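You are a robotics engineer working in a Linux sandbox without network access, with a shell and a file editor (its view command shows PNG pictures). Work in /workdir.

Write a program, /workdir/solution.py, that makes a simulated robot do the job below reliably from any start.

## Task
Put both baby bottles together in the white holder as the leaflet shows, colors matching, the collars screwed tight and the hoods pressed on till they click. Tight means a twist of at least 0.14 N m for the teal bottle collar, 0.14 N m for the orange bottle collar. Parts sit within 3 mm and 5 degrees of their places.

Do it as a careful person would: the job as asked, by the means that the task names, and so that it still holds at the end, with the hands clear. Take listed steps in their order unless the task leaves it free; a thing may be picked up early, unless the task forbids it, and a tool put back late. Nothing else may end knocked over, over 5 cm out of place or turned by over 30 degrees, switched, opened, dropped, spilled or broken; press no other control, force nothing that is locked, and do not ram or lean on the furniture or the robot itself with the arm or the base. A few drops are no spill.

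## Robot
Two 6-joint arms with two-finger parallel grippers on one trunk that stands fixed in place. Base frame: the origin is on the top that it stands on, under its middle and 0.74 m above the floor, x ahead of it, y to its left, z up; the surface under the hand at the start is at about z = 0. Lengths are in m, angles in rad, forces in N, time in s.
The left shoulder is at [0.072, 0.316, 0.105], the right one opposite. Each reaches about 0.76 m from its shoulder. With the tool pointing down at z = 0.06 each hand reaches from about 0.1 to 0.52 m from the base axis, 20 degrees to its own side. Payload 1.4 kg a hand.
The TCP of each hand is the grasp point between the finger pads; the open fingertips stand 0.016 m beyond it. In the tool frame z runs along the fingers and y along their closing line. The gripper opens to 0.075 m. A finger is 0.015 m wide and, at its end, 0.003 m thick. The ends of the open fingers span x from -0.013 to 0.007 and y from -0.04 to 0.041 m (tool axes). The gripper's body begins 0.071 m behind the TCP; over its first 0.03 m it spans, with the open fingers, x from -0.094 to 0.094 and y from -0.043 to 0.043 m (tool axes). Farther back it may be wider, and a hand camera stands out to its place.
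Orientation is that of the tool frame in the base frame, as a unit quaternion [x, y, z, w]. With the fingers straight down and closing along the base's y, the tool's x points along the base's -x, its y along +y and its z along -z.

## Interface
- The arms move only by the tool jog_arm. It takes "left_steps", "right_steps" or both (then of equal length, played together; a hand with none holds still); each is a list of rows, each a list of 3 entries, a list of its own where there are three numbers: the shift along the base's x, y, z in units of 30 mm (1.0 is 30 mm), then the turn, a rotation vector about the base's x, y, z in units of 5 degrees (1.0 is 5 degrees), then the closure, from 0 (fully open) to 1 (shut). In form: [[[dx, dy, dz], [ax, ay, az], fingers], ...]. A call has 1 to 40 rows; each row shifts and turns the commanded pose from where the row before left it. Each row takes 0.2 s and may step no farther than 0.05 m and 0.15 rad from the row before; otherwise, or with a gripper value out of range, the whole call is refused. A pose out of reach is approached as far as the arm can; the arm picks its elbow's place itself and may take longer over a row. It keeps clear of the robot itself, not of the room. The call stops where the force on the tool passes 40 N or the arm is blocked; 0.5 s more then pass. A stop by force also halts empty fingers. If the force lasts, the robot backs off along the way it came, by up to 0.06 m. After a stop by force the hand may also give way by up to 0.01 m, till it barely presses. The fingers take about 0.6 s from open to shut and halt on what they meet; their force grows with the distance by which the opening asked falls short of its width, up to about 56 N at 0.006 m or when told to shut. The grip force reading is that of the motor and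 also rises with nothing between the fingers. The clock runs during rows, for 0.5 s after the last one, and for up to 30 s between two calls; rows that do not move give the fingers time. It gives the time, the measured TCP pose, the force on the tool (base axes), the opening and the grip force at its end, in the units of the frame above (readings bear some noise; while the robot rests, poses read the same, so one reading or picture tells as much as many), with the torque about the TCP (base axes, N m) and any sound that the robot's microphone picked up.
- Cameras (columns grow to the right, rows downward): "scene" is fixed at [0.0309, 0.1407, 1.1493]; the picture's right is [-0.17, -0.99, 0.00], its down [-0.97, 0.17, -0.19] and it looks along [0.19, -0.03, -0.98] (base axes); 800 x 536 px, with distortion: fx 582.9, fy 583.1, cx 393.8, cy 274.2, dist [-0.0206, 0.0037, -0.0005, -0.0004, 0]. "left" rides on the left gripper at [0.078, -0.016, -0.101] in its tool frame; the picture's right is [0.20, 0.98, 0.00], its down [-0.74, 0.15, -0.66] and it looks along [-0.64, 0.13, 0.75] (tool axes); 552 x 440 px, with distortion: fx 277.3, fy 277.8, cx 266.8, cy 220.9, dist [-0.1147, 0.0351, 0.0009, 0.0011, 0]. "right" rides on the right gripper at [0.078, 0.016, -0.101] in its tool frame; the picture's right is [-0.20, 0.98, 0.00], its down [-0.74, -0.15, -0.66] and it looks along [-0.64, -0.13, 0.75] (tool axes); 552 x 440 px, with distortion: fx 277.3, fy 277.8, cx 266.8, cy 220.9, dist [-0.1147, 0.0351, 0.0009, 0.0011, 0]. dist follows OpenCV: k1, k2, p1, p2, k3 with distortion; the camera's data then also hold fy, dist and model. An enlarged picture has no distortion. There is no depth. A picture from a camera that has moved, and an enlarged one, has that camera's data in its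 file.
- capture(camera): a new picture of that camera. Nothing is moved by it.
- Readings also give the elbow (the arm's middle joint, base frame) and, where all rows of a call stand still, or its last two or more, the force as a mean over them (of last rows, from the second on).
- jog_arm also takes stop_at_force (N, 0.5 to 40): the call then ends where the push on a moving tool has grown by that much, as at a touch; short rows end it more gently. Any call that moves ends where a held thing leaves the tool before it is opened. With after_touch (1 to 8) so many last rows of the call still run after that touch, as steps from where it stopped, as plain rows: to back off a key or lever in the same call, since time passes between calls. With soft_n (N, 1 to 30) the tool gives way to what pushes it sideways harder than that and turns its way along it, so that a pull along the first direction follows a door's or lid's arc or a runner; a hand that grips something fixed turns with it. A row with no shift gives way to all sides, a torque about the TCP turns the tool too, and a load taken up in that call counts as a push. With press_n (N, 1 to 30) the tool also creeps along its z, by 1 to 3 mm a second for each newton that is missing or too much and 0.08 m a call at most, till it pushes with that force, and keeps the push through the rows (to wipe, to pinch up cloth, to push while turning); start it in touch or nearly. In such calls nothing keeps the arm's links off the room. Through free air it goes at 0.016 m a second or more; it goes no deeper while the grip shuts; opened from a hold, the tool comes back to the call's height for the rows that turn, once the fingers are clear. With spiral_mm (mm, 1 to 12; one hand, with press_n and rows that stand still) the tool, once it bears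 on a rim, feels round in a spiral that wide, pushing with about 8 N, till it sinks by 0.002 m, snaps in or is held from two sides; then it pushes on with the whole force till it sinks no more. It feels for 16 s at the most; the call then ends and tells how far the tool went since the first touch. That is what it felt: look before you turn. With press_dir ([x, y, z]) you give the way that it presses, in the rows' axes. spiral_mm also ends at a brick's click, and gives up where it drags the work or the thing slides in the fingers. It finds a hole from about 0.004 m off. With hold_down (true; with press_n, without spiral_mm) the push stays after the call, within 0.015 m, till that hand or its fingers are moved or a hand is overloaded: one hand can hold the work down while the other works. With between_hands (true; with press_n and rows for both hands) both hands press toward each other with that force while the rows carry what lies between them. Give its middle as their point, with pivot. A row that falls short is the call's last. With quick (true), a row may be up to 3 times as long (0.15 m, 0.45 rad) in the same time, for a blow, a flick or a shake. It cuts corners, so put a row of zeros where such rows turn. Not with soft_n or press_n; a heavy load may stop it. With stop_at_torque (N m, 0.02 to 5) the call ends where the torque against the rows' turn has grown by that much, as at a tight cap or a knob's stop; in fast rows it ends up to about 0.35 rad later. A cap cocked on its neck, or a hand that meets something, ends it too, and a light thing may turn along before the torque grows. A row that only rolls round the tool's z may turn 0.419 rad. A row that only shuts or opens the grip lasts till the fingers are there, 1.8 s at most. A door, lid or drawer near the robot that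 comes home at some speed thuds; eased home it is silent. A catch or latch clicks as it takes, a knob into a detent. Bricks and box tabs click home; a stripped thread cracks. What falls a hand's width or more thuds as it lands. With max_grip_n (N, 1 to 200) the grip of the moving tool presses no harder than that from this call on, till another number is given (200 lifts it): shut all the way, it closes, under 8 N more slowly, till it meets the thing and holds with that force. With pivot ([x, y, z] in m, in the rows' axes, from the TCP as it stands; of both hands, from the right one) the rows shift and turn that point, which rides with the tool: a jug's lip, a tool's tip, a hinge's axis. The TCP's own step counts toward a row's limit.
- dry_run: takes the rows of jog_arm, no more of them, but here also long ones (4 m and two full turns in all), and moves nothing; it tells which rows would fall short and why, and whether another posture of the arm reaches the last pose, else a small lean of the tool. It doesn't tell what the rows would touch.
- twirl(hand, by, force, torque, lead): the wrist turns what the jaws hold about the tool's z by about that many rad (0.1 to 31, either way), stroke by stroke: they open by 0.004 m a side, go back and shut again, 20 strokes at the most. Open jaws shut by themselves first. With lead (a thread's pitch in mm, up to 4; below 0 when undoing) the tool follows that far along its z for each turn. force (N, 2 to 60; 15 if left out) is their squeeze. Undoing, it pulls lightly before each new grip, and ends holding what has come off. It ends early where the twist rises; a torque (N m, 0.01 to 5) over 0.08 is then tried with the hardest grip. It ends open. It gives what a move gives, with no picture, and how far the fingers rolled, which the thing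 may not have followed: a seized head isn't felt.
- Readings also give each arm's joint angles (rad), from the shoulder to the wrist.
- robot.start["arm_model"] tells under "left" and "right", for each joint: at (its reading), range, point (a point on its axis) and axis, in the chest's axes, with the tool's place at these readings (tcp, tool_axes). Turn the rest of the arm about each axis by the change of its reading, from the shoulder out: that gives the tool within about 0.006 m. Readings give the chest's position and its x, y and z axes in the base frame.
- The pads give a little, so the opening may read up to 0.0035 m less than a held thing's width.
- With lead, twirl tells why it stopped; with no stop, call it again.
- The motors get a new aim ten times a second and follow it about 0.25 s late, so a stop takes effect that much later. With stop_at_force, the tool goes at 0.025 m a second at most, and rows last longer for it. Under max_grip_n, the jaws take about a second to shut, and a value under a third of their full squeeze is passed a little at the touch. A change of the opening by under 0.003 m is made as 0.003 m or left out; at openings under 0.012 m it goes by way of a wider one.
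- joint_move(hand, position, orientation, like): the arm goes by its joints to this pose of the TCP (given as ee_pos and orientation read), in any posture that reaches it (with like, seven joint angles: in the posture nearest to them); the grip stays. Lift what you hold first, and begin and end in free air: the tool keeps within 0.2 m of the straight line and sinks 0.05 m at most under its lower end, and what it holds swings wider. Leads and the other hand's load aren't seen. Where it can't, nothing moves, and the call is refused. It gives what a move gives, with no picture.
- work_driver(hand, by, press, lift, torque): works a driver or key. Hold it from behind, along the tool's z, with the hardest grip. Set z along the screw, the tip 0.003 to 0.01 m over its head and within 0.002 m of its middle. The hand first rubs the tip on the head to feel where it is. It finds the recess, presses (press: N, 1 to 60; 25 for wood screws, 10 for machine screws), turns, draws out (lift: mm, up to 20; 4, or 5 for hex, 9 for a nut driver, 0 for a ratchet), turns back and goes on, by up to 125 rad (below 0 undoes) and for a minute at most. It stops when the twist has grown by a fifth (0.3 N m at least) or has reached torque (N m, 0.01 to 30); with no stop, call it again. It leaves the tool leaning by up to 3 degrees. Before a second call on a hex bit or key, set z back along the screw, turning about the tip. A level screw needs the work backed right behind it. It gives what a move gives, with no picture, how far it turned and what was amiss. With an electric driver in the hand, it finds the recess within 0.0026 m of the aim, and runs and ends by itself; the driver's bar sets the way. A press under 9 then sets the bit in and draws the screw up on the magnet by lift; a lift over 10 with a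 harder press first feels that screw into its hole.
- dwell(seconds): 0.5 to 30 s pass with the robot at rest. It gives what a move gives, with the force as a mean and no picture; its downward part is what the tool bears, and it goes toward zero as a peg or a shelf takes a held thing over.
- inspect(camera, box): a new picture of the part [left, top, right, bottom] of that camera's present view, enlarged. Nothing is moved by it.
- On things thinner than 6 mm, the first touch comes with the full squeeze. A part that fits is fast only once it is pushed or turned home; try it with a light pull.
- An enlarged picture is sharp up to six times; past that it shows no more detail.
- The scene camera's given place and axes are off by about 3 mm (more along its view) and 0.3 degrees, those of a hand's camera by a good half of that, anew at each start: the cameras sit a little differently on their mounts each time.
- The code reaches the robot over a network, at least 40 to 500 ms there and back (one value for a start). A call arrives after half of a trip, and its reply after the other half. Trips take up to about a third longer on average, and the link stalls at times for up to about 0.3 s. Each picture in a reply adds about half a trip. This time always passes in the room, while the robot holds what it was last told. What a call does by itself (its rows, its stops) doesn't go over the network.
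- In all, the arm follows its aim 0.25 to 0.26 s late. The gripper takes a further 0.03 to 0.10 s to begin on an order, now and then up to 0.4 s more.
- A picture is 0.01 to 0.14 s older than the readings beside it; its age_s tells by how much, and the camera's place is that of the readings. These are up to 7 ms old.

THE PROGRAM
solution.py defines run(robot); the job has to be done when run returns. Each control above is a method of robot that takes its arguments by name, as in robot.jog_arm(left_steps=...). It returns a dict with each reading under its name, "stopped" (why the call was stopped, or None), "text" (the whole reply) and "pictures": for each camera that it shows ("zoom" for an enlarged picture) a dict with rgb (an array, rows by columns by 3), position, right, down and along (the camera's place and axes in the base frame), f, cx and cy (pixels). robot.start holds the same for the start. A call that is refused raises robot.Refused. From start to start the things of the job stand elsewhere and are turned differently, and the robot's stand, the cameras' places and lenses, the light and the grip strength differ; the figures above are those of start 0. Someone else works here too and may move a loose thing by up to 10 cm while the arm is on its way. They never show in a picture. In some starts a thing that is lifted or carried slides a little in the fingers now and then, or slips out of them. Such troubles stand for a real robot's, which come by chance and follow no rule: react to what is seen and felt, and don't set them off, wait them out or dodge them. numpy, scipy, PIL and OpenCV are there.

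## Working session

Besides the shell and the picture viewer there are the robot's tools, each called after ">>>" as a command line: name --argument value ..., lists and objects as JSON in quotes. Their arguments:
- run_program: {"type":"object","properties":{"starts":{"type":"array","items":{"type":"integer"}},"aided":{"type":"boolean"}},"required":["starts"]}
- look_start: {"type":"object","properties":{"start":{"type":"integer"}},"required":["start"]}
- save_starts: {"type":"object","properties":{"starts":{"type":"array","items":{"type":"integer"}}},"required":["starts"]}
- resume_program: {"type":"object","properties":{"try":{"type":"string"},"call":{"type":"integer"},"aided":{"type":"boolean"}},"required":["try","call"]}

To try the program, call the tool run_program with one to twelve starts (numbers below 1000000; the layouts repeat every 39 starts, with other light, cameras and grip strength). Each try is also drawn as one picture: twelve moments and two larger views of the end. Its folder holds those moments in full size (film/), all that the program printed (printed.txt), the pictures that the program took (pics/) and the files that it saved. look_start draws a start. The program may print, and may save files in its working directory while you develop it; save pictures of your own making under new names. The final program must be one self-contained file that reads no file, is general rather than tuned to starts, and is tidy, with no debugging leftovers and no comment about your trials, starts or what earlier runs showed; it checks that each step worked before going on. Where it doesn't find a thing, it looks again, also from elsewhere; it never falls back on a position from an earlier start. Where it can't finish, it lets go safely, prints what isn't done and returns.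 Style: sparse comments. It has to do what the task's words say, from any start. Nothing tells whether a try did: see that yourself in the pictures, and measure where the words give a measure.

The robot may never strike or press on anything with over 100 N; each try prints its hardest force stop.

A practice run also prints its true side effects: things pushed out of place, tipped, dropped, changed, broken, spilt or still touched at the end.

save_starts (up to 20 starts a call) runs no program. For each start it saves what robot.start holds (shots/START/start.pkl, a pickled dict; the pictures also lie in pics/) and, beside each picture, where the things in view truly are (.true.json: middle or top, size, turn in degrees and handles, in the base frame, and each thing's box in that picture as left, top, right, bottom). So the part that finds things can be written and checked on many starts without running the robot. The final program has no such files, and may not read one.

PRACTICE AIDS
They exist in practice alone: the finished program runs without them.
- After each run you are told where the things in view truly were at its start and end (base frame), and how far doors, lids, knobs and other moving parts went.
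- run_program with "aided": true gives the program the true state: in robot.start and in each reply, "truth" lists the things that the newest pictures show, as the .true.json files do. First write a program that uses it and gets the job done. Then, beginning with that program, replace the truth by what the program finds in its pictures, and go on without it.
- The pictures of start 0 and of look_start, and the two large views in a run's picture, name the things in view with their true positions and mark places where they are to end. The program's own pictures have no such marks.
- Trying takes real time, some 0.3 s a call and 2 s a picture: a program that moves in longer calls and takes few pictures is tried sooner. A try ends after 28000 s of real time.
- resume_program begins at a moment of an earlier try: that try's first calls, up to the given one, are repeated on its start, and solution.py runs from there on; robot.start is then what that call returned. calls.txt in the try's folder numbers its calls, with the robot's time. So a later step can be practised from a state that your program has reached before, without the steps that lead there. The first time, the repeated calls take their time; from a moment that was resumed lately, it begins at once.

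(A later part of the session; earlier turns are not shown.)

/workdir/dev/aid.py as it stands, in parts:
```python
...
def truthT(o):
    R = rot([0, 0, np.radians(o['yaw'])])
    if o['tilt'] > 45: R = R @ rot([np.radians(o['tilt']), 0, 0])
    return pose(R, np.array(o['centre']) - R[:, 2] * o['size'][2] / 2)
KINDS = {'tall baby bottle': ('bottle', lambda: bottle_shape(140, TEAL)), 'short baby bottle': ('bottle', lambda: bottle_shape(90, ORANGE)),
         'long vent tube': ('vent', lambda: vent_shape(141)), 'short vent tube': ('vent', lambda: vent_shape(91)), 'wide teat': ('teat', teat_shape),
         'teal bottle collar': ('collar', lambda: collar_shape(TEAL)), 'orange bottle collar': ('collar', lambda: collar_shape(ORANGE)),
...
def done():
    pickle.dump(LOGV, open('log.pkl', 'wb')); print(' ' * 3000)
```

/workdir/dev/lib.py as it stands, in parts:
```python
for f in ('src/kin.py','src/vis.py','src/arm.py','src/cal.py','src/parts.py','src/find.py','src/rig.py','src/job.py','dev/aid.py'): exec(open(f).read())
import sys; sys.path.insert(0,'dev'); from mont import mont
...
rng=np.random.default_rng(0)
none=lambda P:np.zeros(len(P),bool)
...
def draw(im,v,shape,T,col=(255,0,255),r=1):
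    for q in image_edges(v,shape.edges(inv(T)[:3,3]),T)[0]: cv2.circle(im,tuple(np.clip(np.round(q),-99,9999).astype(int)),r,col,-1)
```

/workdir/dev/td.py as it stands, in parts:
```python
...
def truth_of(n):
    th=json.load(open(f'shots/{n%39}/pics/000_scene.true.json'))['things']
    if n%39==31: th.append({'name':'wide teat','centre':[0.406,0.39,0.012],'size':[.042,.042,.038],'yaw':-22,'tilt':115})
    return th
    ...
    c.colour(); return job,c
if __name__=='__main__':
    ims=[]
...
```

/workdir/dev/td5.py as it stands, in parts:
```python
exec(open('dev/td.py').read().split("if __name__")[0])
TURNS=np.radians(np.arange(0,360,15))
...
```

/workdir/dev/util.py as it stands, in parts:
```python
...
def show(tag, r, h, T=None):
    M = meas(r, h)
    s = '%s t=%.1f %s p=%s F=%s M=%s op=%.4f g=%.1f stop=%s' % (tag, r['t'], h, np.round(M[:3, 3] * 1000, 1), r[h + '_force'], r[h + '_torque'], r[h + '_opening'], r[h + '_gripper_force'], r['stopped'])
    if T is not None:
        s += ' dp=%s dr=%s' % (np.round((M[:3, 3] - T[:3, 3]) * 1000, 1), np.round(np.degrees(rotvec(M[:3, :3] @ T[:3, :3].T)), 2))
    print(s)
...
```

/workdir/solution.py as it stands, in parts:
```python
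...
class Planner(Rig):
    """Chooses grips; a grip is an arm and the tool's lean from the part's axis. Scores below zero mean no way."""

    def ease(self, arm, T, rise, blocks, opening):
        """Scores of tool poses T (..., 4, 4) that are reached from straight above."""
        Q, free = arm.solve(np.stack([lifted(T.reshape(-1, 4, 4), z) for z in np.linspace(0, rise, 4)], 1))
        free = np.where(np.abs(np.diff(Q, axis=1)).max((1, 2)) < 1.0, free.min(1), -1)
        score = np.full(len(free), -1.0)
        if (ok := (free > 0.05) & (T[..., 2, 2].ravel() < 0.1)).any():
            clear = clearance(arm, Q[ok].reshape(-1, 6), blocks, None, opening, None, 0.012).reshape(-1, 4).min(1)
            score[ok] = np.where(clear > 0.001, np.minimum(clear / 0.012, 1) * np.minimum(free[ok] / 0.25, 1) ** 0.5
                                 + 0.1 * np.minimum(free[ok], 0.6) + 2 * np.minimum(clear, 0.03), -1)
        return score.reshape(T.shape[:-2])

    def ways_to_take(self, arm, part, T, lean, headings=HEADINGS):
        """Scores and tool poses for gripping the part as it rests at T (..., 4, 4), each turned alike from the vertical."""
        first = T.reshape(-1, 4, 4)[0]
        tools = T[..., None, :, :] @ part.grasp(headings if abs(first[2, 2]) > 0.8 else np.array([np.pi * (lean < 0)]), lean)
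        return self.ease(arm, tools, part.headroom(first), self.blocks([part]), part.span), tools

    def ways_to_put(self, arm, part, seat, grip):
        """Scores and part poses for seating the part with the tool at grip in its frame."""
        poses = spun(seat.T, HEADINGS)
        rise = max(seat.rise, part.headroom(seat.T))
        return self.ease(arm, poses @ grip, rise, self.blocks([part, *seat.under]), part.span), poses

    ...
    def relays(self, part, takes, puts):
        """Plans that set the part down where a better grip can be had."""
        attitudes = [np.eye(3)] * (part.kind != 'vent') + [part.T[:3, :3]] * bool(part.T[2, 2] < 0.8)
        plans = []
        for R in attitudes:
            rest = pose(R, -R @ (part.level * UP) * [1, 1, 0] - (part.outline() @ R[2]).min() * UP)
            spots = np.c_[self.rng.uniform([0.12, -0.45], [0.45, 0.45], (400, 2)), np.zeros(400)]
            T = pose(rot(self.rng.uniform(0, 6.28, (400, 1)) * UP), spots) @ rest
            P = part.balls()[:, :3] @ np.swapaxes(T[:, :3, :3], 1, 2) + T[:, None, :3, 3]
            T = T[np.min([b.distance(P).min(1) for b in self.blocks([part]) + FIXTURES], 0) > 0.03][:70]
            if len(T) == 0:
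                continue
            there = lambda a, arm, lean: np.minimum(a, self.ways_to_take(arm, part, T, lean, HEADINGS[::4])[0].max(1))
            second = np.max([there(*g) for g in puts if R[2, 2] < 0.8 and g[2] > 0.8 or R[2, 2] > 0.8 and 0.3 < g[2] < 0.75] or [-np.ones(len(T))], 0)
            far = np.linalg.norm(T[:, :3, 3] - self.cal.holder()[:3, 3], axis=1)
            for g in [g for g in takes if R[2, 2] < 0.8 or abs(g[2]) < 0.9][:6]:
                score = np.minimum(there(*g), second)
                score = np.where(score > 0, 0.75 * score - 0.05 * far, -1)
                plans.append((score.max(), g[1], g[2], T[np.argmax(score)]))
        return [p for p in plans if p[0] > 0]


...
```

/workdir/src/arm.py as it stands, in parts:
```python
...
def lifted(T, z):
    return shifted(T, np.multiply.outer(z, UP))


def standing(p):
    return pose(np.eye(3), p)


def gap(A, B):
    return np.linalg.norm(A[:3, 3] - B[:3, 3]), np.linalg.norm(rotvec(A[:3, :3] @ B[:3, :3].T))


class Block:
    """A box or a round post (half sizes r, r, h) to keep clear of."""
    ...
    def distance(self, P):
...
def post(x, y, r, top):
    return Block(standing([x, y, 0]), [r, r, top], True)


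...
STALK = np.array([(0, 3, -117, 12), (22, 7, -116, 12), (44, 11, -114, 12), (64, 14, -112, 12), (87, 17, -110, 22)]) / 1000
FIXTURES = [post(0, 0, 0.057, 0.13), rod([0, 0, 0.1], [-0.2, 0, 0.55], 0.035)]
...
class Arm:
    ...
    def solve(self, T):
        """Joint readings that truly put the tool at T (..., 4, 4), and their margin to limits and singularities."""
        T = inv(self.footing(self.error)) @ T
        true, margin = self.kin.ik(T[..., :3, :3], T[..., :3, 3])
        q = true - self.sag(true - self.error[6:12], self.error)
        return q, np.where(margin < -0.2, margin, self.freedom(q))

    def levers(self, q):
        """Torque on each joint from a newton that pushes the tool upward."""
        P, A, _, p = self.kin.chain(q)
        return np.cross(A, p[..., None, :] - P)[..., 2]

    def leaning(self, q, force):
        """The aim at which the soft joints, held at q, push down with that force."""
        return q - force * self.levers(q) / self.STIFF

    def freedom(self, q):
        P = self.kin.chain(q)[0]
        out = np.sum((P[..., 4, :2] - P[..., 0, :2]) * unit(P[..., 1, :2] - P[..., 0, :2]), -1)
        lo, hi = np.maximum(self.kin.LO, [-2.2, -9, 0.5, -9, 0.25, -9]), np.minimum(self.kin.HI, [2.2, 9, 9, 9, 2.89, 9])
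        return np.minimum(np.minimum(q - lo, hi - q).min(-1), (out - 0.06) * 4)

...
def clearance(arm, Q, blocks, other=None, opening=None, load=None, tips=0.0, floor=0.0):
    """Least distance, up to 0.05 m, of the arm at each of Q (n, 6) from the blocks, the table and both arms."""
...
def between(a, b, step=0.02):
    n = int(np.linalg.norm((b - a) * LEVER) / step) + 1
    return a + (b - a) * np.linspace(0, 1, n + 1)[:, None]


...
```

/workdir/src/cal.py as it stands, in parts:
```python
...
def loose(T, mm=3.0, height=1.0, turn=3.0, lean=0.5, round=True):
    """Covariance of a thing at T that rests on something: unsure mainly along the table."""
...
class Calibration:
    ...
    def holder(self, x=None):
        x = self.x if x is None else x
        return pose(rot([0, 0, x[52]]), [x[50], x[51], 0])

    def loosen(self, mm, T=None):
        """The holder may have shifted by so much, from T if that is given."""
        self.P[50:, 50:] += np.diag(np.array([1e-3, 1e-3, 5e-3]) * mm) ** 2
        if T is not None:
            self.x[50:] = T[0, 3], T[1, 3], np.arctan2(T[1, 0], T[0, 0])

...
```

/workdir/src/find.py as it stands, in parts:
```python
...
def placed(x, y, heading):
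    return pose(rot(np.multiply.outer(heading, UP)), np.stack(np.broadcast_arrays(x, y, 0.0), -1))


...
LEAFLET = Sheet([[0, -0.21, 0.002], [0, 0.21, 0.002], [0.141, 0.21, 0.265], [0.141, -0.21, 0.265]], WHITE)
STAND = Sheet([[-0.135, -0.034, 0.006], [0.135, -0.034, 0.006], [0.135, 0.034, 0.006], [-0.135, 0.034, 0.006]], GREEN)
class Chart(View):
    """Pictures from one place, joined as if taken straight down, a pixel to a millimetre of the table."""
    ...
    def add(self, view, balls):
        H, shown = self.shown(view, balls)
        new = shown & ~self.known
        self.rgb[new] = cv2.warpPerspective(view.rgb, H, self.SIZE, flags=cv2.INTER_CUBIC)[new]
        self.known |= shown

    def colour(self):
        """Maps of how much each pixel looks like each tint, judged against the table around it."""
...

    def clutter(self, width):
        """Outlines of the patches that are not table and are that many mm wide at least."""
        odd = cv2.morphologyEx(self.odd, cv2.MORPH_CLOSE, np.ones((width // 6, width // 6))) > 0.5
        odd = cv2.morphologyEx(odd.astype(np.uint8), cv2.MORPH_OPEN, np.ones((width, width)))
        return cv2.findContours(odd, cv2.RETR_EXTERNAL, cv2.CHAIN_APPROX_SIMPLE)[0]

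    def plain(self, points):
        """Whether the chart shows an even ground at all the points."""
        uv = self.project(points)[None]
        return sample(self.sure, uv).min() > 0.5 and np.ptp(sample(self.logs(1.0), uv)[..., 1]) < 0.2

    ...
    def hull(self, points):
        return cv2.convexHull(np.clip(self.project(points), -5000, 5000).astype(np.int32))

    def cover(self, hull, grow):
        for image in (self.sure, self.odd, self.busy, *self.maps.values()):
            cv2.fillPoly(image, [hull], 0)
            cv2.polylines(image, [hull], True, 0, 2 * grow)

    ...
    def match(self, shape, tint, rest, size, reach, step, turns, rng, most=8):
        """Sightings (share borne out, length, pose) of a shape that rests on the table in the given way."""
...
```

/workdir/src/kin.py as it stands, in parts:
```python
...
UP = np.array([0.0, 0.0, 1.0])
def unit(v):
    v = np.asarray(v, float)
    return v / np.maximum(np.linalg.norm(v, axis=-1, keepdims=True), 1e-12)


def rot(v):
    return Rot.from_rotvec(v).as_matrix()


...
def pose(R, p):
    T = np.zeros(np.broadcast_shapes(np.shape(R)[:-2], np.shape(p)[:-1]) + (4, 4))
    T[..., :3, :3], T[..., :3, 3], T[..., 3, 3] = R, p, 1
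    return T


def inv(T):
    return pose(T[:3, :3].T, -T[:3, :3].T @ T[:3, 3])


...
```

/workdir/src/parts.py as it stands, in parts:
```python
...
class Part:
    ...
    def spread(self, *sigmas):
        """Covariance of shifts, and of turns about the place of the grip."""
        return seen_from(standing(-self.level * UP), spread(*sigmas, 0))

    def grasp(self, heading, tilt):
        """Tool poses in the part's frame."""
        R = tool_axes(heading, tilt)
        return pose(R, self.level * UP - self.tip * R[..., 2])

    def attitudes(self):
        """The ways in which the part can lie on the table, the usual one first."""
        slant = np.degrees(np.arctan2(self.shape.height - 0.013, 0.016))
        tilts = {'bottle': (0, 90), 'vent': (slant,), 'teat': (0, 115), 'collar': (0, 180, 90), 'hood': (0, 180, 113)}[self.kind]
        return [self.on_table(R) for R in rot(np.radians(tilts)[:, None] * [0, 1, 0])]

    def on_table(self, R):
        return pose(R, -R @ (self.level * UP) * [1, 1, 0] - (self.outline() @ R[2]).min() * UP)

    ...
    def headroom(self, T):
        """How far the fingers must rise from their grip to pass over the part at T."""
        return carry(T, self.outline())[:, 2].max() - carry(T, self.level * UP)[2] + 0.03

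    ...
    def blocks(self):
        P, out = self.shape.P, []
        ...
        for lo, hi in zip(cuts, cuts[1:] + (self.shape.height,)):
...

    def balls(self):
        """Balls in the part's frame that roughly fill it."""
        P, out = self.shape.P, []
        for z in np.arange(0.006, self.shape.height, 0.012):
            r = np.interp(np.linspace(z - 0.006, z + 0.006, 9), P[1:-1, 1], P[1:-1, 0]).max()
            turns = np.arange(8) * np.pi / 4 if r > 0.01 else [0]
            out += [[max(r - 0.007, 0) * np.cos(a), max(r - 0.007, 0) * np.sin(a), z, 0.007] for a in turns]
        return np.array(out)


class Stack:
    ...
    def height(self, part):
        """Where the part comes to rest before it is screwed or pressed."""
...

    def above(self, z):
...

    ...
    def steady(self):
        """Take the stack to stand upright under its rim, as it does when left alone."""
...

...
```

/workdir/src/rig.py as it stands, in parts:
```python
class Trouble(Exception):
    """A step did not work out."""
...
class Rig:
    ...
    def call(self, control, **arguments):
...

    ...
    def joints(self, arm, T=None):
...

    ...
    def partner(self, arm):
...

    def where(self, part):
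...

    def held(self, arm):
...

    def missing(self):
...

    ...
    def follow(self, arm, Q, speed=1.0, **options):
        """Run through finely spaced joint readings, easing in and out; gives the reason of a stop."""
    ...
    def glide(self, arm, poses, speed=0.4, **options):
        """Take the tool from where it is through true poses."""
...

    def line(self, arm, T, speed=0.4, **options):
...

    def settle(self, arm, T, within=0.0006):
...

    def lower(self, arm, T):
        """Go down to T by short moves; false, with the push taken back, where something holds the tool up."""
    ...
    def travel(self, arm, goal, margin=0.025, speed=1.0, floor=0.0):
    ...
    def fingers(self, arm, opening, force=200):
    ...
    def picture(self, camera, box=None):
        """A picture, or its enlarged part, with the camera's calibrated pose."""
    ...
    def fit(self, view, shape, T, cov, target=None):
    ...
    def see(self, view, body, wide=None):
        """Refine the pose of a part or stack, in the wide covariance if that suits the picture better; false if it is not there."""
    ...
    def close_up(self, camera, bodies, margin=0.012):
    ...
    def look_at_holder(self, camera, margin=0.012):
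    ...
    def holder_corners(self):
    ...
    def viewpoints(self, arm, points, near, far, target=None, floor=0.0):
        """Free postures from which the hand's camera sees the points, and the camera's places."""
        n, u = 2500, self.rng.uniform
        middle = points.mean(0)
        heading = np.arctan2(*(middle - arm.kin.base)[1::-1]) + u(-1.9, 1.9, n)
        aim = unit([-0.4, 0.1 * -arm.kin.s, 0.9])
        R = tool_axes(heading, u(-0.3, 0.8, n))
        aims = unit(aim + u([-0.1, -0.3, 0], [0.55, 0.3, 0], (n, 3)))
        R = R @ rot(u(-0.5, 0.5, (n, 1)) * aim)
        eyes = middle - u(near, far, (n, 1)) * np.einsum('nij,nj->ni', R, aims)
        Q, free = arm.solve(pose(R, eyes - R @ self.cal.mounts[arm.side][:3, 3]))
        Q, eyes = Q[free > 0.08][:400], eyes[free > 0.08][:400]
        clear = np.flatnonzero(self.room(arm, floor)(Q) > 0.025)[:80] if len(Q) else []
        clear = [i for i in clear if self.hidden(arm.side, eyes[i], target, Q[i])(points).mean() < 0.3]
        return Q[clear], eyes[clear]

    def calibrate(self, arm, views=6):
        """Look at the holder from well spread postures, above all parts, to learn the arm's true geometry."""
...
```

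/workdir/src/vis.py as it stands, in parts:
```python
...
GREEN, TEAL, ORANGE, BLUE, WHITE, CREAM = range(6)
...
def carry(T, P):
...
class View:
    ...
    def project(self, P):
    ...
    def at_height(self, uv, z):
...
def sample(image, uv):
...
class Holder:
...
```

View /workdir/start0/pics/000_right.png

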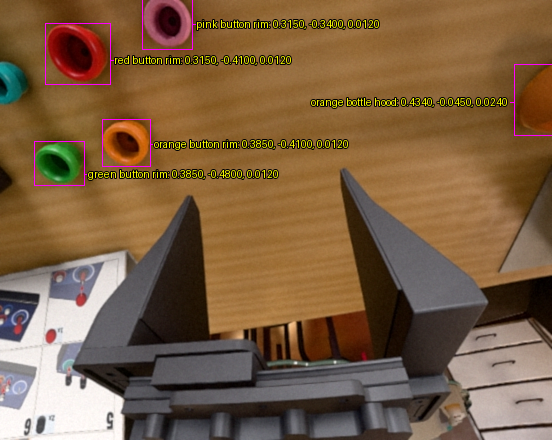

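```bash
cd /workdir && sed -i 's/u(\[-0.1, -0.3, 0\], \[0.55, 0.3, 0\], (n, 3))/u([-0.05, -0.25, 0], [0.15, 0.25, 0], (n, 3))/' src/rig.py && cat > src/scout.py <<'P'


HOME = np.array([-0.7, -0.5, 1.5, 1.2, 1.57, 0])


def overlap(a, b):
    a, b = a.astype(np.float32), b.astype(np.float32)
    return cv2.intersectConvexConvex(a, b)[0] > 0.4 * min(cv2.contourArea(a), cv2.contourArea(b))


class Sighting:
    """A pose that a chart suggests for a part; the usual attitude and places not yet found empty count for more."""

    def __init__(self, chart, part, share, length, T, usual):
        clear = part.kind == 'bottle'
        refuted = sum(np.linalg.norm(carry(T, part.level * UP) - p) < 0.015 and T[:3, 2] @ z > 0.9 for p, z in part.refuted)
        self.name, self.T, self.hull = part.name, T, chart.hull(carry(T, part.outline()))
        self.worth = length * (share - (0.33 if clear else 0.5)) * (1 if usual else 0.5) * 0.25 ** refuted
        self.sure = share > (0.5 if clear else 0.7) + 0.1 * (not usual) and not refuted


class Scout(Rig):
    """Finds the holder, the parts and what stands in the way."""
    # Tint, width of its patch, reach and step of the search in mm, and headings tried.
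    FURNITURE = {'leaflet': (LEAFLET, WHITE, 250, 140, 7, range(-30, 31, 5)), 'holder': (Holder(), WHITE, 110, 50, 4, range(0, 360, 8)),
                 'stand': (STAND, GREEN, 100, 90, 4, range(0, 180, 4))}

    def __init__(self, robot):
        super().__init__(robot)
        self.places, self.shares, self.pegs, self.clutter, self.guesses = {}, {}, [], [], []
        self.calibrated = False

    def park(self, arm, swing=HOME[0]):
        self.travel(arm, np.r_[swing, HOME[1:]])

    def rise(self):
        """Lift both hands from the shoulder, clear of whatever stands on the table."""
        for arm in self.arms.values():
            q = self.joints(arm)
            high = q - [0, 0.45, 0, 0, 0, 0]
            if stopped := self.follow(arm, np.vstack([between(q, high, 0.01), between(high, HOME, 0.01)])):
                raise Trouble(f'stopped on the way ({stopped})')

    def chart(self, camera, boxes, chart=None):
        balls = [np.c_[self.arms[side].balls(self.joints(self.arms[side]))][:-len(STALK) if side == camera else None]
                 + [0, 0, 0, 0.003 if side == camera else 0.015] for side in self.arms]
        mast = np.c_[np.linspace([0, 0, 0.05], [-0.2, 0, 0.55], 20), np.full(20, 0.04)]
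        for box in boxes:
            view = self.picture(camera, box)
            chart = chart or Chart(view.T[:3, 3])
            chart.add(view, np.vstack(balls + [mast]))
        return chart

    def read_furniture(self, chart):
        for name, (shape, tint, size, reach, step, turns) in self.FURNITURE.items():
            if self.shares.get(name, 0) < 0.78:
                for share, _, T in chart.match(shape, tint, np.eye(4), size, reach, step, np.radians(turns), self.rng, 3)[:1]:
                    if share > self.shares.get(name, 0.55):
                        self.shares[name], self.places[name] = share, placed(*T[:2, 3], np.arctan2(T[1, 0], T[0, 0]))
                        if name == 'holder':
                            self.move_holder(self.places[name])
                        if name == 'stand':
                            self.pegs = carry(T, [[x, 0, 0] for x in (-0.1, -0.045, 0.045, 0.1)])
            if name == 'leaflet' and name in self.places:
                chart.cover(chart.hull(carry(self.places[name], np.vstack([LEAFLET.corners, [[0.193, y, 0] for y in (-0.21, 0.21)]]))), 3)
        self.pegs = [p for p in self.pegs if not chart.plain(p + np.mgrid[-8:9:4, -8:9:4, 25:46:20].reshape(3, -1).T / 1000)]
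        if self.holder_found:
            chart.cover(chart.hull(np.vstack([self.holder_corners(), self.holder_corners() * [1, 1, 0]])), 2)

    def move_holder(self, T):
        change = T @ inv(self.cal.holder())
        self.cal.loosen(6, T)
        self.holder_found = True
        for stack in self.stacks:
            if stack.members:
                stack.rest(change @ stack.T)

    def sightings(self, chart):
        """The set of sightings of the missing parts that explains most without one covering another."""
        wanted, seen = [part.name for part in self.missing()], []
        for part in {part.name: part for part in self.missing()}.values():
            size, reach = {'vent': (25, 54), 'bottle': (56, 45)}.get(part.kind, (2000 * part.shape.radius, 18))
            for k, rest in enumerate(part.attitudes()):
                for found in chart.match(part.shape, part.tint, rest, size, reach, 3, np.radians(range(0, 360, 15)), self.rng):
                    seen.append(Sighting(chart, part, *found, k == 0))
        seen, best = [s for s in seen if s.worth > 0], []
        for _ in range(60):
            chosen = []
            for s in sorted(seen, key=lambda s: -s.worth * self.rng.uniform(0.3, 1)):
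                if sum(c.name == s.name for c in chosen) < wanted.count(s.name) and not any(overlap(s.hull, c.hull) for c in chosen):
                    chosen.append(s)
            best = max(best, chosen, key=lambda some: sum(s.worth for s in some))
        return best

    def adopt(self, sighting):
        """Give a missing part that pose, unless another part is there."""
        for part in [part for part in self.missing() if part.name == sighting.name][:1]:
            inside = carry(sighting.T, part.balls()[:, :3])
            if all(b.distance(inside).min() > -0.002 for p in self.parts if p.T is not None for b in p.blocks()):
                part.rest(sighting.T)
                part.cov = loose(part.T, 4, 1, 4, 0.5)

    def read(self, chart, overhead=False):
        """Take from a chart what is still missing."""
        chart.colour()
        self.read_furniture(chart)
        large = chart.clutter(90)
        known = [part for part in self.parts if part.T is not None]
        for outline in large + tuple(chart.hull(carry(part.T, part.outline())) for part in known):
            chart.cover(outline, 3)
        if overhead or self.calibrated:
            for sighting in self.sightings(chart):
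                chart.cover(sighting.hull, 10)
                self.adopt(sighting) if sighting.sure else self.guesses.append(sighting)
        if overhead:
            self.clutter = []
            if 'stand' in self.places:
                chart.cover(chart.hull(carry(self.places['stand'], np.vstack([STAND.corners, STAND.corners + 0.04 * UP]))), 8)
            for outline in large + chart.clutter(14):
                (x, y), size, angle = cv2.minAreaRect(1000 * chart.at_height(outline[:, 0], 0)[:, :2].astype(np.float32))
                half = np.r_[np.array(size) / 2000, min(min(size) / 700, 0.2)]
                self.clutter.append(Block(placed(x / 1000, y / 1000, np.radians(angle)), half))
        self.furnish()

    def furnish(self):
        """List the obstacles, less those guessed at where a part or the robot turned out to be."""
        solid = [carry(p.T, p.balls()[:, :3]) for p in self.parts if p.T is not None and p.hand is None]
        solid = np.vstack(solid + [b.T[:3, 3] + [0, y, 0] for b in FIXTURES for y in (-0.08, 0, 0.08)])
        guessed = self.clutter + [post(*p[:2], 0.012, 0.047) for p in self.pegs]
        self.others = [b for b in guessed if b.distance(solid).min() > 0]
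        if 'stand' in self.places:
            self.others.append(Block(self.places['stand'], [0.135, 0.034, 0.006]))
        if 'leaflet' in self.places:
            self.others += [Block(self.places['leaflet'] @ pose(rot([0, 0.492, 0]), [0.0705, 0, 0.1325]), [0.004, 0.213, 0.152]),
                            Block(self.places['leaflet'] @ standing([0.14, 0, 0.06]), [0.055, 0.21, 0.06])]

    def overview(self):
        """Chart the table from the scene camera, swinging the arms aside for as long as something is missing."""
        lens, chart = self.lens['scene'], None
        tiles = [[int(v) for v in np.array([x, y, x + 0.53, y + 0.53]) * ([lens.w, lens.h] * 2)] for x in (0, 0.47) for y in (0, 0.47)]
        for swings in ((HOME[0], -2.0), (0.5,)) if not self.calibrated else ((HOME[0],), (-2.0,), (0.5,)):
            for swing in swings:
                for arm in self.arms.values():
                    self.park(arm, swing)
                chart = self.chart('scene', tiles, chart)
            self.read(chart, True)
            if not self.missing() and (self.calibrated or min(self.shares.get(name, 0) for name in self.FURNITURE) > 0.7):
                break
        for arm in self.arms.values():
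            self.park(arm)
        return chart

    def peer(self, spot):
        """Chart the table round a spot with a hand's camera, from as steeply above as it gets."""
        points = spot + np.mgrid[-1:2, -1:2, 0:1].reshape(3, -1).T * 0.06
        arm = self.arms['left' if spot[1] > 0 else 'right']
        Q, eyes = self.viewpoints(arm, points, 0.3, 0.55)
        if len(Q):
            self.park(self.partner(arm))
            self.travel(arm, Q[np.argmax(unit(eyes - spot)[:, 2] + self.rng.uniform(0, 0.15, len(Q)))])
            self.read(self.chart(arm.side, [self.frame(arm.side, points, 0.13)]))

    def comb(self, chart, done):
        """Peer at doubtful sightings first, then at the table, beginning where the scene camera saw least."""
        spots = np.mgrid[0.08:0.6:0.22, -0.77:0.8:0.22, 0:1].reshape(3, -1).T
        around = chart.project(spots[:, None] + np.mgrid[-5:6, -5:6, 0:1].reshape(3, -1).T * 0.022)
        unseen = 1 - sample(chart.known.astype(np.float32), around).mean(1)
        spots = [spots[i] for i in np.argsort(np.abs(spots[:, 1]) - unseen) if chart.on_table(spots[i])]
        for spot in [s.T[:3, 3] * [1, 1, 0] for s in sorted(self.guesses, key=lambda s: -s.worth)
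                     if s.name in [part.name for part in self.missing()]][:4] + spots:
            if done():
                return
            self.peer(spot)

    def survey(self):
        """Find the holder and all parts whose place is not known."""
        self.guesses = []
        if self.holder_found:
            for arm in self.arms.values():
                self.park(arm)
            self.cal.loosen(2)
            if not self.look_at_holder('scene', 0.03) and not any(stack.members for stack in self.stacks):
                self.shares['holder'] = 0.55
            self.check_table()
            if not self.missing() and self.calibrated and self.shares['holder'] > 0.55:
                return
        chart = self.overview()
        self.comb(chart, lambda: self.holder_found)
        if not self.holder_found:
            raise Trouble('the holder is not to be seen')
        self.look_at_holder('scene', 0.03)
        if not self.calibrated:
            for arm in self.arms.values():
                learnt = self.calibrate(arm)
                self.park(arm)
                if not learnt:
                    raise Trouble(f'the {arm.side} camera does not find the holder')
            self.calibrated = True
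        self.comb(chart, lambda: not self.missing())
        for sighting in sorted(self.guesses, key=lambda s: -s.worth):
            self.adopt(sighting)
        self.furnish()

    def check_table(self):
        """Forget the loose parts that the scene camera shows to be gone; true if there are none."""
        parts = [p for p in self.parts if p.T is not None and p.hand is None and not p.seated]
        view = self.close_up('scene', parts, 0.03) if parts else None
        fits = [self.fit(view, p.shape, inv(view.T) @ p.T, loose(p.T, 4, 2, 3, 0.5), p) for p in parts]
        gone = [p for p, fit in zip(parts, fits) if fit.quality < 0.3 and fit.seen > 0.8]
        for part in gone:
            part.T = None
        return not gone
P
cat > src/plan.py <<'P'


HEADINGS = np.radians(np.arange(0, 360, 10))
SPINS = placed(0, 0, HEADINGS)


class Seat:
    """Where a part is to go, how high above that it is lined up, and what it goes onto."""

    def __init__(self, T, rise, under=()):
        self.T, self.rise, self.under = T, rise, list(under)


class Planner(Scout):
    """Chooses grips; a grip is an arm and the tool's lean from the part's axis. Scores below zero mean no way."""

    def ease(self, arm, T, rise, blocks, opening):
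        """Scores of tool poses T (..., 4, 4) that are reached from straight above."""
        Q, free = arm.solve(np.stack([lifted(T.reshape(-1, 4, 4), z) for z in np.linspace(0, rise, 4)], 1))
        free = np.where(np.abs(np.diff(Q, axis=1)).max((1, 2)) < 1.0, free.min(1), -1)
        score = np.full(len(free), -1.0)
        if (ok := (free > 0.05) & (T[..., 2, 2].ravel() < 0.1)).any():
            clear = clearance(arm, Q[ok].reshape(-1, 6), blocks, None, opening, None, 0.012, spare=0.002).reshape(-1, 4).min(1)
            score[ok] = np.where(clear > 0.001, np.minimum(clear / 0.012, 1) * np.minimum(free[ok] / 0.25, 1) ** 0.5
                                 + 0.1 * np.minimum(free[ok], 0.6) + 2 * np.minimum(clear, 0.03), -1)
        return score.reshape(T.shape[:-2])

    def ways_to_take(self, arm, part, T, lean, coarse=False):
        """Scores and tool poses for gripping the part as it rests at T (..., 4, 4), each turned alike from the vertical."""
        first = T.reshape(-1, 4, 4)[0]
        rolls = np.array([0] if coarse else [0, -0.15, 0.15, -0.3, 0.3])
        upright = abs(first[2, 2]) > 0.8
        tools = T[..., None, :, :] @ part.grasp(HEADINGS[::4 if coarse else 1] if upright else np.pi * (lean < 0) + rolls, lean)
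        score = self.ease(arm, tools, part.headroom(first), self.blocks([part]), part.span)
        return score * (1 if upright else 1 - 0.6 * np.abs(rolls)), tools

    def ways_to_put(self, arm, part, seat, grip):
        """Scores and part poses for seating the part with the tool at grip in its frame."""
        poses = seat.T @ SPINS
        rise = max(seat.rise, part.headroom(seat.T))
        return self.ease(arm, poses @ grip, rise, self.blocks([part, *seat.under]), part.span), poses

    def grips(self, score, leans):
        found = [(score(arm, lean), arm, lean) for arm in self.arms.values() for lean in np.radians(leans)]
        return sorted((g for g in found if g[0] > 0), key=lambda g: -g[0])

    def plan(self, part, seat):
        """Score, arm, lean and, if the part has to be set down on the way, where; the score is zero if there is no way."""
        takes = self.grips(lambda arm, lean: self.ways_to_take(arm, part, part.T, lean)[0].max(),
                           np.arange(-40, 61, 10) if part.T[2, 2] > 0.8 else np.arange(-130, 131, 10))
        puts = self.grips(lambda arm, lean: self.ways_to_put(arm, part, seat, part.grasp(0.0, lean))[0].max()
                          - 0.1 * abs(lean - 0.6), np.arange(0, 91, 10))
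        plans = [(min(a, b) + 0.1 * (a + b), arm, lean, None) for a, arm, lean in takes for b, *same in puts if same == [arm, lean]]
        if max((p[0] for p in plans), default=0) < 0.7 and takes and puts:
            plans += self.relays(part, takes, puts)
        return max(plans, key=lambda p: p[0], default=(0, None, None, None))

    def free_spots(self, part, R):
        """Poses on the table, well clear of all else, for the part turned about the vertical from R."""
        spots = self.rng.uniform([0.12, -0.5, 0], [0.45, 0.5, 2 * np.pi], (500, 3))
        T = placed(*spots.T) @ part.on_table(R)
        P = part.balls()[:, :3] @ np.swapaxes(T[:, :3, :3], 1, 2) + T[:, None, :3, 3]
        clear = np.min([b.distance(P).min(1) for b in self.blocks([part]) + FIXTURES], 0)
        return T[(clear > 0.03) & self.on_table(P).all(1)][:90]

    def relays(self, part, takes, puts):
        """Plans that set the part down where a better grip can be had."""
        plans = []
        for R in [np.eye(3)] * (part.kind != 'vent') + [part.T[:3, :3]] * bool(part.T[2, 2] < 0.8):
            T, upright = self.free_spots(part, R), R[2, 2] > 0.8
            if len(T) == 0:
                continue
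            there = lambda a, arm, lean: np.minimum(a, self.ways_to_take(arm, part, T, lean, True)[0].max(1))
            second = np.max([there(*g) for g in puts if (0.3 < g[2] < 0.75 if upright else g[2] > 0.8)] or [-np.ones(len(T))], 0)
            far = np.linalg.norm(T[:, :3, 3] - self.cal.holder()[:3, 3], axis=1)
            for g in [g for g in takes if not upright or abs(g[2]) < 1.1][:8]:
                score = np.minimum(there(*g), second)
                score = np.where(score > 0, 0.65 * score * (1 - 0.1 * far), -1)
                plans.append((score.max(), g[1], g[2], T[np.argmax(score)]))
        return [p for p in plans if p[0] > 0]

    def circling(self, arm, part, T, lean, skip):
        """Joint readings of grips all round the part at T, and which of them are free."""
        Q, free = arm.solve(T @ part.grasp(np.radians(np.arange(0, 360, 5)), lean))
        free = free > 0.06
        if free.any():
            free[free] = clearance(arm, Q[free], self.blocks(skip), None, 0.075) > 0.008
        return Q, free

    def sweep(self, stack, collar, T):
        """Arm, lean and falling headings of the best stroke round the collar."""
        options = []
        for arm in self.arms.values():
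            for lean in np.radians([10, 15, 20, 30, 40]):
                Q, free = self.circling(arm, collar, T, lean, stack.members)
                linked = np.tile(free & np.roll(free, -1) & (np.abs(np.roll(Q, -1, 0) - Q).max(1) < 0.25), 2)
                length, first = max((np.argmin(linked[i:i + len(Q)]), i) for i in range(len(Q)))
                spare = max(length - 32, 0) // 2
                headings = np.radians(5 * (first + np.arange(length - spare, spare - 1, -1)))
                options.append((min(length, 26) * (1 - lean), arm, lean, headings))
        score, *best = max(options, key=lambda o: o[0])
        if score < 2:
            raise Trouble(f'no room to turn the {collar.name}')
        return best

    def stiffest(self, stack, hood):
        """Arm, lean and heading of the grip that loads the soft wrist least when it pushes the hood down."""
        options = []
        for arm in self.arms.values():
            for lean in np.radians(np.arange(0, 45, 5)):
                Q, free = self.circling(arm, hood, hood.T, lean, stack.members)
                strain = np.linalg.norm(arm.levers(Q)[:, 3:], axis=1) + 0.1 * np.maximum(0.2 - arm.freedom(Q), 0)
                options += [(strain[i], arm, lean, np.radians(5 * i)) for i in np.flatnonzero(free)]
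        if not options:
            raise Trouble(f'no room to press the {hood.name}')
        return min(options, key=lambda o: o[0])[1:]
P
cat > src/job.py <<'P'


class Hands(Planner):
    """Takes parts, keeps track of them in the fingers and sets them down."""

    def spot(self, arm, part):
        """Find a loose part where it was thought to be."""
        wide = loose(part.T, 7, 4, 8, 7)
        if self.see(self.close_up(arm.side, [part], 0.025), part, wide):
            return
        part.refuted.append((carry(part.T, part.level * UP), part.T[:3, 2]))
        part.T = None
        raise Trouble(f'the {part.name} is not where it was')

    def take(self, arm, part, lean):
        self.park(self.partner(arm))
        self.fingers(arm, part.span)
        for attempt in range(3):
            score, tools = self.ways_to_take(arm, part, part.T, lean)
            if score.max() < 0:
                raise Trouble(f'no way to grip the {part.name}')
            near = np.array([gap(T, self.tool(arm))[1] for T in tools]) * min(attempt, 1)
            tool, rise = tools[np.argmax(np.where(score > 0, score - near, -9))], part.headroom(part.T)
            far, turned = gap(lifted(tool, rise), self.tool(arm))
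            if attempt and far < 0.015 and turned < 0.2:
                break
            self.travel(arm, arm.solve(lifted(tool, rise))[0], floor=part.T[2, 3] * (part.T[2, 2] < 0) + rise / 2)
            self.spot(arm, part)
        if not self.check_table():
            raise Trouble('a part has been moved')
        self.line(arm, lifted(tool, rise))
        self.line(arm, lifted(tool, 0.016))
        if not self.lower(arm, tool):
            raise Trouble(f'the fingers do not get round the {part.name}')
        self.settle(arm, tool, 0.001)
        self.fingers(arm, 0, part.squeeze)
        if not part.width - 0.011 < arm.opening < part.width + 0.004:
            part.cov = loose(part.T, 6, 2, 10, 3)
            raise Trouble(f'missed the {part.name}')
        self.attach(arm, part)
        self.line(arm, lifted(self.tool(arm), rise))
        self.watch(arm, part)

    def attach(self, arm, part):
        """The fingers centre the part and square its axis to the closing line."""
        T = inv(self.tool(arm)) @ part.T
        middle, z = carry(T, part.level * UP) * [1, 0, 1], unit(T[:3, 2] * [1, 0, 1])
        part.hand, part.T = arm, pose(np.stack([np.cross([0, 1, 0], z), [0, 1, 0], z], 1), middle - part.level * z)
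        part.cov = part.spread(1.2, 0.5, 1.2, 0.7, 1.5)

    def watch(self, arm, part, view=None):
        """Make sure of the held part, which may have slid in the fingers."""
        if arm.opening < 0.005:
            raise Trouble(f'the {part.name} slipped out')
        view = view or self.close_up(arm.side, [part], 0.02)
        part.cov = part.cov + part.spread(0.4, 0.1, 0.4, 0.2, 0.7)
        if not any(self.see(view, part, part.spread(mm, 1, mm, 2, 2 * mm)) for mm in (4, 10)):
            raise Trouble(f'the {part.name} does not show in the fingers')

    def bring(self, arm, part, seat):
        """Carry the held part to hang above the seat; gives its axes there."""
        self.park(self.partner(arm))
        score, poses = self.ways_to_put(arm, part, seat, inv(part.T))
        if score.max() < 0:
            raise Trouble(f'no way to set the {part.name} down')
        T = poses[np.argmax(score)]
        self.travel(arm, arm.solve(lifted(T, seat.rise) @ inv(part.T))[0], speed=0.7)
        return T[:3, :3]

    def let_go(self, arm, part):
        part.rest(self.where(part))
        part.cov = loose(part.T, 3, 1.5, 4, 2)
        self.fingers(arm, part.span)
        self.line(arm, lifted(self.tool(arm), part.headroom(part.T)))

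    def set_down(self, arm, part, T):
        """Leave the held part on the table at T."""
        axes = self.bring(arm, part, Seat(T, 0.03))
        self.watch(arm, part)
        self.line(arm, pose(axes, T[:3, 3] + 0.018 * UP) @ inv(part.T))
        self.lower(arm, pose(axes, T[:3, 3] + 0.001 * UP) @ inv(part.T))
        self.let_go(arm, part)

    def set_aside(self, arm, part):
        """Leave the held part at a free spot nearby, standing if that can be done."""
        options, here = [], self.where(part)[:3, 3]
        for k, rest in enumerate(part.attitudes()):
            for T in self.free_spots(part, rest[:3, :3])[:40]:
                score = self.ways_to_put(arm, part, Seat(T, 0.03), inv(part.T))[0].max()
                if score > 0:
                    options.append((score - 2 * k - np.linalg.norm(T[:3, 3] - here), T))
        if not options:
            raise Trouble(f'no room for the {part.name}')
        T = max(options, key=lambda o: o[0])[1]
        axes = self.bring(arm, part, Seat(T, 0.03))
        self.lower(arm, pose(axes, T[:3, 3] + 0.001 * UP) @ inv(part.T))
        self.let_go(arm, part)


class Job(Hands):
    # Heights above its place at which a part is first lined up, looked at again and let go.
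    APPROACH = {'bottle': (0.045, 0.034, 0.001), 'vent': (None, 0.035, 0.011), 'teat': (0.025, 0.014, 0.001),
                'collar': (0.06, 0.022, 0.0), 'hood': (0.055, 0.02, 0.0)}
    TIGHT = 0.22

    def seat(self, part, stack):
        if not stack.members:
            stack.T = self.cal.holder() @ standing([stack.x, 0, stack.FLOOR])
        return Seat(stack.above(stack.height(part)), self.APPROACH[part.kind][0] or part.shape.height + 0.005, stack.members)

    def see_stack(self, view, stack):
        stack.steady()
        return self.see(view, stack, loose(stack.T, 5, 1, 0, 1))

    def line_up(self, arm, part, stack):
        """Look at the held part and at its place; false if that does not show."""
        if stack.members:
            view = self.close_up(arm.side, [part, stack], 0.015)
            self.watch(arm, part, view)
            return self.see_stack(view, stack)
        self.watch(arm, part)
        self.cal.loosen(1)
        return self.look_at_holder(arm.side)

    def place(self, arm, part, stack):
        _, near, drop = self.APPROACH[part.kind]
        axes = self.bring(arm, part, self.seat(part, stack))
        tool = lambda z: pose(axes, self.seat(part, stack).T[:3, 3] + z * UP) @ inv(part.T)
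        for _ in range(3):
            if not self.line_up(arm, part, stack):
                raise Trouble(f'the place of the {part.name} does not show')
            self.line(arm, tool(self.seat(part, stack).rise - 0.004))
            self.line(arm, tool(near))
            self.line_up(arm, part, stack)
            self.settle(arm, tool(near - 0.003), 0.001)
            if self.lower(arm, tool(drop)) and arm.opening > 0.005:
                return self.let_go(arm, part)
            self.line(arm, tool(self.seat(part, stack).rise))
        raise Trouble(f'the {part.name} does not go down')

    def sits(self, arm, part, stack):
        """Whether the part is seen to be in its place, from where the hand is or from elsewhere."""
        for attempt in range(3):
            part.T, part.cov = self.seat(part, stack).T, part.spread(1.2, 1.2, 0.7, 1, 1)
            if attempt:
                Q, _ = self.viewpoints(arm, carry(part.T, part.outline()[-28:]), 0.16, 0.3, part)
                if len(Q):
                    self.travel(arm, self.rng.choice(Q))
            view = self.close_up(arm.side, [part, stack] if stack.members else [part], 0.02)
            if stack.members and self.see_stack(view, stack):
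                part.T = self.seat(part, stack).T
            if self.see(view, part, part.spread(4, 4, 6, 9, 9)):
                miss = carry(part.T, part.level * UP) - carry(self.seat(part, stack).T, part.level * UP)
                if np.hypot(*miss[:2]) < 0.0045 and abs(miss[2]) < 0.003 and part.T[2, 2] > np.cos(np.radians(4.5)):
                    return True
                if attempt:
                    return False
        part.T = None
        return False

    def mount(self, step):
        """Put one part of this step in its place, the one that is easiest to get there."""
        options = []
        for stack in [s for s in self.stacks if len(s.members) == step]:
            for part in [p for p in self.parts if p.name == stack.parts[step].name and not p.seated and p.T is not None]:
                if not any(plan[0] > 0.9 for plan, _, _ in options):
                    options.append((self.plan(part, self.seat(part, stack)), part, stack))
        if not options:
            raise Trouble(f'a {self.stacks[0].parts[step].kind} is not to be found')
        (score, arm, lean, relay), part, stack = max(options, key=lambda o: o[0][0])
        if score == 0:
            raise Trouble(f'no way to get the {part.name} to its place')
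        self.take(arm, part, lean)
        if relay is not None:
            return self.set_down(arm, part, relay)
        self.heard = ''
        self.place(arm, part, stack)
        if not self.sits(arm, part, stack):
            raise Trouble(f'the {part.name} does not sit right')
        if not stack.members:
            stack.T = part.T
        part.seated, stack.members[part] = True, stack.height(part)
        stack.steady()

    def straddle(self, arm, stack, grip):
        """Bring the open fingers round the stack's top; grip gives their pose from the stack as last seen."""
        self.park(self.partner(arm))
        self.fingers(arm, 0.075)
        hovers = lifted(grip(), 0.04) @ pose(rot(np.arange(0, 0.7, 0.1)[:, None] * [0, -1, 0]), np.zeros(3))
        Q, free = arm.solve(hovers)
        self.travel(arm, Q[np.argmax(np.minimum(free, 0.08))])
        if not self.see_stack(self.close_up(arm.side, [stack], 0.02), stack):
            raise Trouble(f'the {stack.colour} bottle does not show')
        self.line(arm, lifted(grip(), 0.003))
        self.settle(arm, grip(), 0.001)
        return hovers[np.argmax(np.minimum(free, 0.08))]

    def clamp(self, arm, part, force):
        self.fingers(arm, 0, force)
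        if abs(arm.opening - part.width) > 0.006:
            raise Trouble(f'missed the {part.name}')

    def twist_felt(self, arm):
        return self.call('dwell', seconds=0.5)[arm.side + '_torque'][2]

    def screw(self, stack):
        """Turn the collar stroke by stroke, pressing the bottle onto the holder so that it holds still until the collar is tight."""
        collar = list(stack.members)[-1]
        frame = lambda turned: stack.above(stack.height(collar) - 0.006 - min(turned * stack.PITCH / (2 * np.pi), stack.TRAVEL))
        arm, lean, headings = self.sweep(stack, collar, frame(7))
        stroke = lambda turned: np.array([frame(turned + headings[0] - h) @ collar.grasp(h, lean) for h in headings])
        middle = len(headings) // 2
        hover = self.straddle(arm, stack, lambda: stroke(0)[middle])
        self.glide(arm, stroke(0)[middle:], 0.6)
        idle, turned, push = self.twist_felt(arm), 0.0, 15
        while True:
            self.glide(arm, stroke(turned)[::-1], 0.9)
            self.settle(arm, stroke(turned)[0], 0.001)
            self.clamp(arm, collar, 2 * push + 4)
            Q = arm.solve(stroke(turned))[0]
            pressed = arm.leaning(Q, push)
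            stopped = self.follow(arm, np.array([Q[0], pressed[0]]), 0.2) or self.follow(arm, pressed, 0.6)
            felt, turned = self.twist_felt(arm) - idle, turned + headings[0] - headings[-1]
            if not stopped:
                self.follow(arm, np.array([pressed[-1], Q[-1]]), 0.2)
            self.fingers(arm, 0.075)
            if stopped or turned > 40:
                raise Trouble(f'the {collar.name} does not get tight')
            if felt > self.TIGHT and turned > 8:
                break
            push = min(push + 3 * (turned > 14), 27)
        self.glide(arm, stroke(turned)[:middle - 1:-1], 0.9)
        self.line(arm, hover)
        stack.members[collar] -= stack.TRAVEL
        stack.fast.add(collar)

    def press(self, stack):
        """Grip the hood and push it down harder and harder till it clicks."""
        hood = list(stack.members)[-1]
        arm, lean, heading = self.stiffest(stack, hood)
        hover = self.straddle(arm, stack, lambda: stack.above(stack.height(hood)) @ hood.grasp(heading, lean))
        self.clamp(arm, hood, 48)
        aim = q = self.joints(arm)
        for force in range(10, 60, 5):
            if 'snap' in self.heard or self.now[arm.side + '_force'][2] > 35:
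                break
            last, aim = aim, arm.leaning(q, force)
            if self.follow(arm, np.array([last, aim]), 0.2):
                aim = self.joints(arm)
                break
        self.follow(arm, np.array([aim, self.joints(arm)]), 0.2)
        self.fingers(arm, 0.075)
        self.line(arm, hover)
        if 'snap' not in self.heard:
            raise Trouble(f'the {hood.name} does not click')
        stack.members[hood] -= 0.0015
        stack.fast.add(hood)

    def advance(self):
        """Do the next thing that the leaflet shows; false when there is none."""
        for stack in self.stacks:
            for part in list(stack.members)[-1:]:
                if part.kind in ('collar', 'hood') and part not in stack.fast:
                    (self.screw if part.kind == 'collar' else self.press)(stack)
                    return True
        step = min(len(stack.members) for stack in self.stacks)
        if step < 5:
            self.mount(step)
        return step < 5

    def free_hands(self):
        for arm in self.arms.values():
            part = self.held(arm)
            if part and arm.opening > 0.005:
                self.set_aside(arm, part)
            elif part:
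                part.hand = part.T = None
            self.fingers(arm, 0.075)

    def undone(self):
        out = []
        for stack in self.stacks:
            out += [f'the {part.name} is not on the {stack.colour} side' for part in stack.parts[len(stack.members):]]
            out += [f'the {part.name} is not fast' for part in stack.members if part.kind in ('collar', 'hood') and part not in stack.fast]
        return out


def run(robot):
    job, troubles = Job(robot), 0
    job.rise()
    while troubles < 12:
        try:
            job.free_hands()
            job.survey()
            while job.advance():
                pass
            break
        except (Trouble, robot.Refused) as trouble:
            troubles += 1
            print('Trouble:', trouble)
    for arm in job.arms.values():
        job.park(arm)
    print('Not done: ' + '; '.join(job.undone()) if job.undone() else 'Both bottles are together.')
P
cat > mk <<'P'
#!/bin/sh
cd /workdir; cat src/kin.py src/vis.py src/arm.py src/cal.py src/parts.py src/find.py src/rig.py src/scout.py src/plan.py src/job.py "$@" > solution.py; python -m py_compile solution.py
P
sed -i "s#'src/rig.py','src/job.py'#'src/rig.py','src/scout.py','src/plan.py','src/job.py'#" dev/lib.py
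python - <<'P'
s=open('/workdir/src/plan.py').read()
s=s.replace(", 0.012, spare=0.002)",", 0.012)").replace("self.on_table(P).all(1)","self.table.bare(P).all(1)")
open('/workdir/src/plan.py','w').write(s)
s=open('/workdir/src/find.py').read()
s=s.replace('''    def clutter(self, width):''','''    def bare(self, P):
        """Whether the points (m, n, 3) lie over the table, 0.05 m or more from its edge."""
        return sample(cv2.erode(self.table, np.ones((101, 101))), self.project(P * [1, 1, 0])) > 0.5

    def clutter(self, width):''')
open('/workdir/src/find.py','w').write(s)
s=open('/workdir/src/scout.py').read()
s=s.replace("        chart = self.overview()\n","        chart = self.table = self.overview()\n").replace("self.calibrated = False\n","self.calibrated, self.table = False, None\n")
open('/workdir/src/scout.py','w').write(s)
P
cat > dev/td8.py <<'P'
exec(open('dev/td.py').read().split("if __name__")[0])
NAMES={'tall bottle':'tall baby bottle','short bottle':'short baby bottle','tall vent':'long vent tube','short vent':'short vent tube','teat':'wide teat'}
tname=lambda p:NAMES.get(p.name) or p.name.replace(' ',' bottle ')
def report(job,c,th):
    s=' '.join('%s%.2f'%(k[0],v) for k,v in job.shares.items())+' pegs%d cl%d'%(len(job.pegs),len(job.others))
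    def err(name,T,h):
        mid=carry(T,[0,0,h/2]); o=min([o for o in th if o['name']==name],key=lambda o:np.linalg.norm(o['centre']-mid))
        return 1000*np.linalg.norm(o['centre']-mid),abs(min(o['tilt'],180-o['tilt'])-np.degrees(np.arccos(abs(T[2,2]).clip(0,1)))) if T[2,2]>-.9 else 180
    for p in job.parts:
        nm=p.name[0]+p.kind[:2]
        if p.T is None:
            vis=min(c.known[tuple(np.clip(c.project(carry(truthT(o),p.outline())).astype(int),0,[1899,999]).T[::-1])].mean() for o in th if o['name']==tname(p))
            g=[err(tname(p),x.T,p.shape.height) for x in job.guesses if x.name==p.name]
            s+=' %s:%s'%(nm,'MISS' if vis>.85 else 'hid')+''.join('?(%.0f,%.0f)'%e for e in g)
        else:
            d,a=err(tname(p),p.T,p.shape.height)
            if d>18 or a>15: s+=' %s!BAD(%.0f,%.0f)'%(nm,d,a)
    return s
if __name__=='__main__':
  for n in map(int,sys.argv[1:]):
    t0=time.time(); job,c=chart(n); job.read(c,True); print(n,report(job,c,truth_of(n)),'%.0fs'%(time.time()-t0),flush=True)
    for b in job.others:
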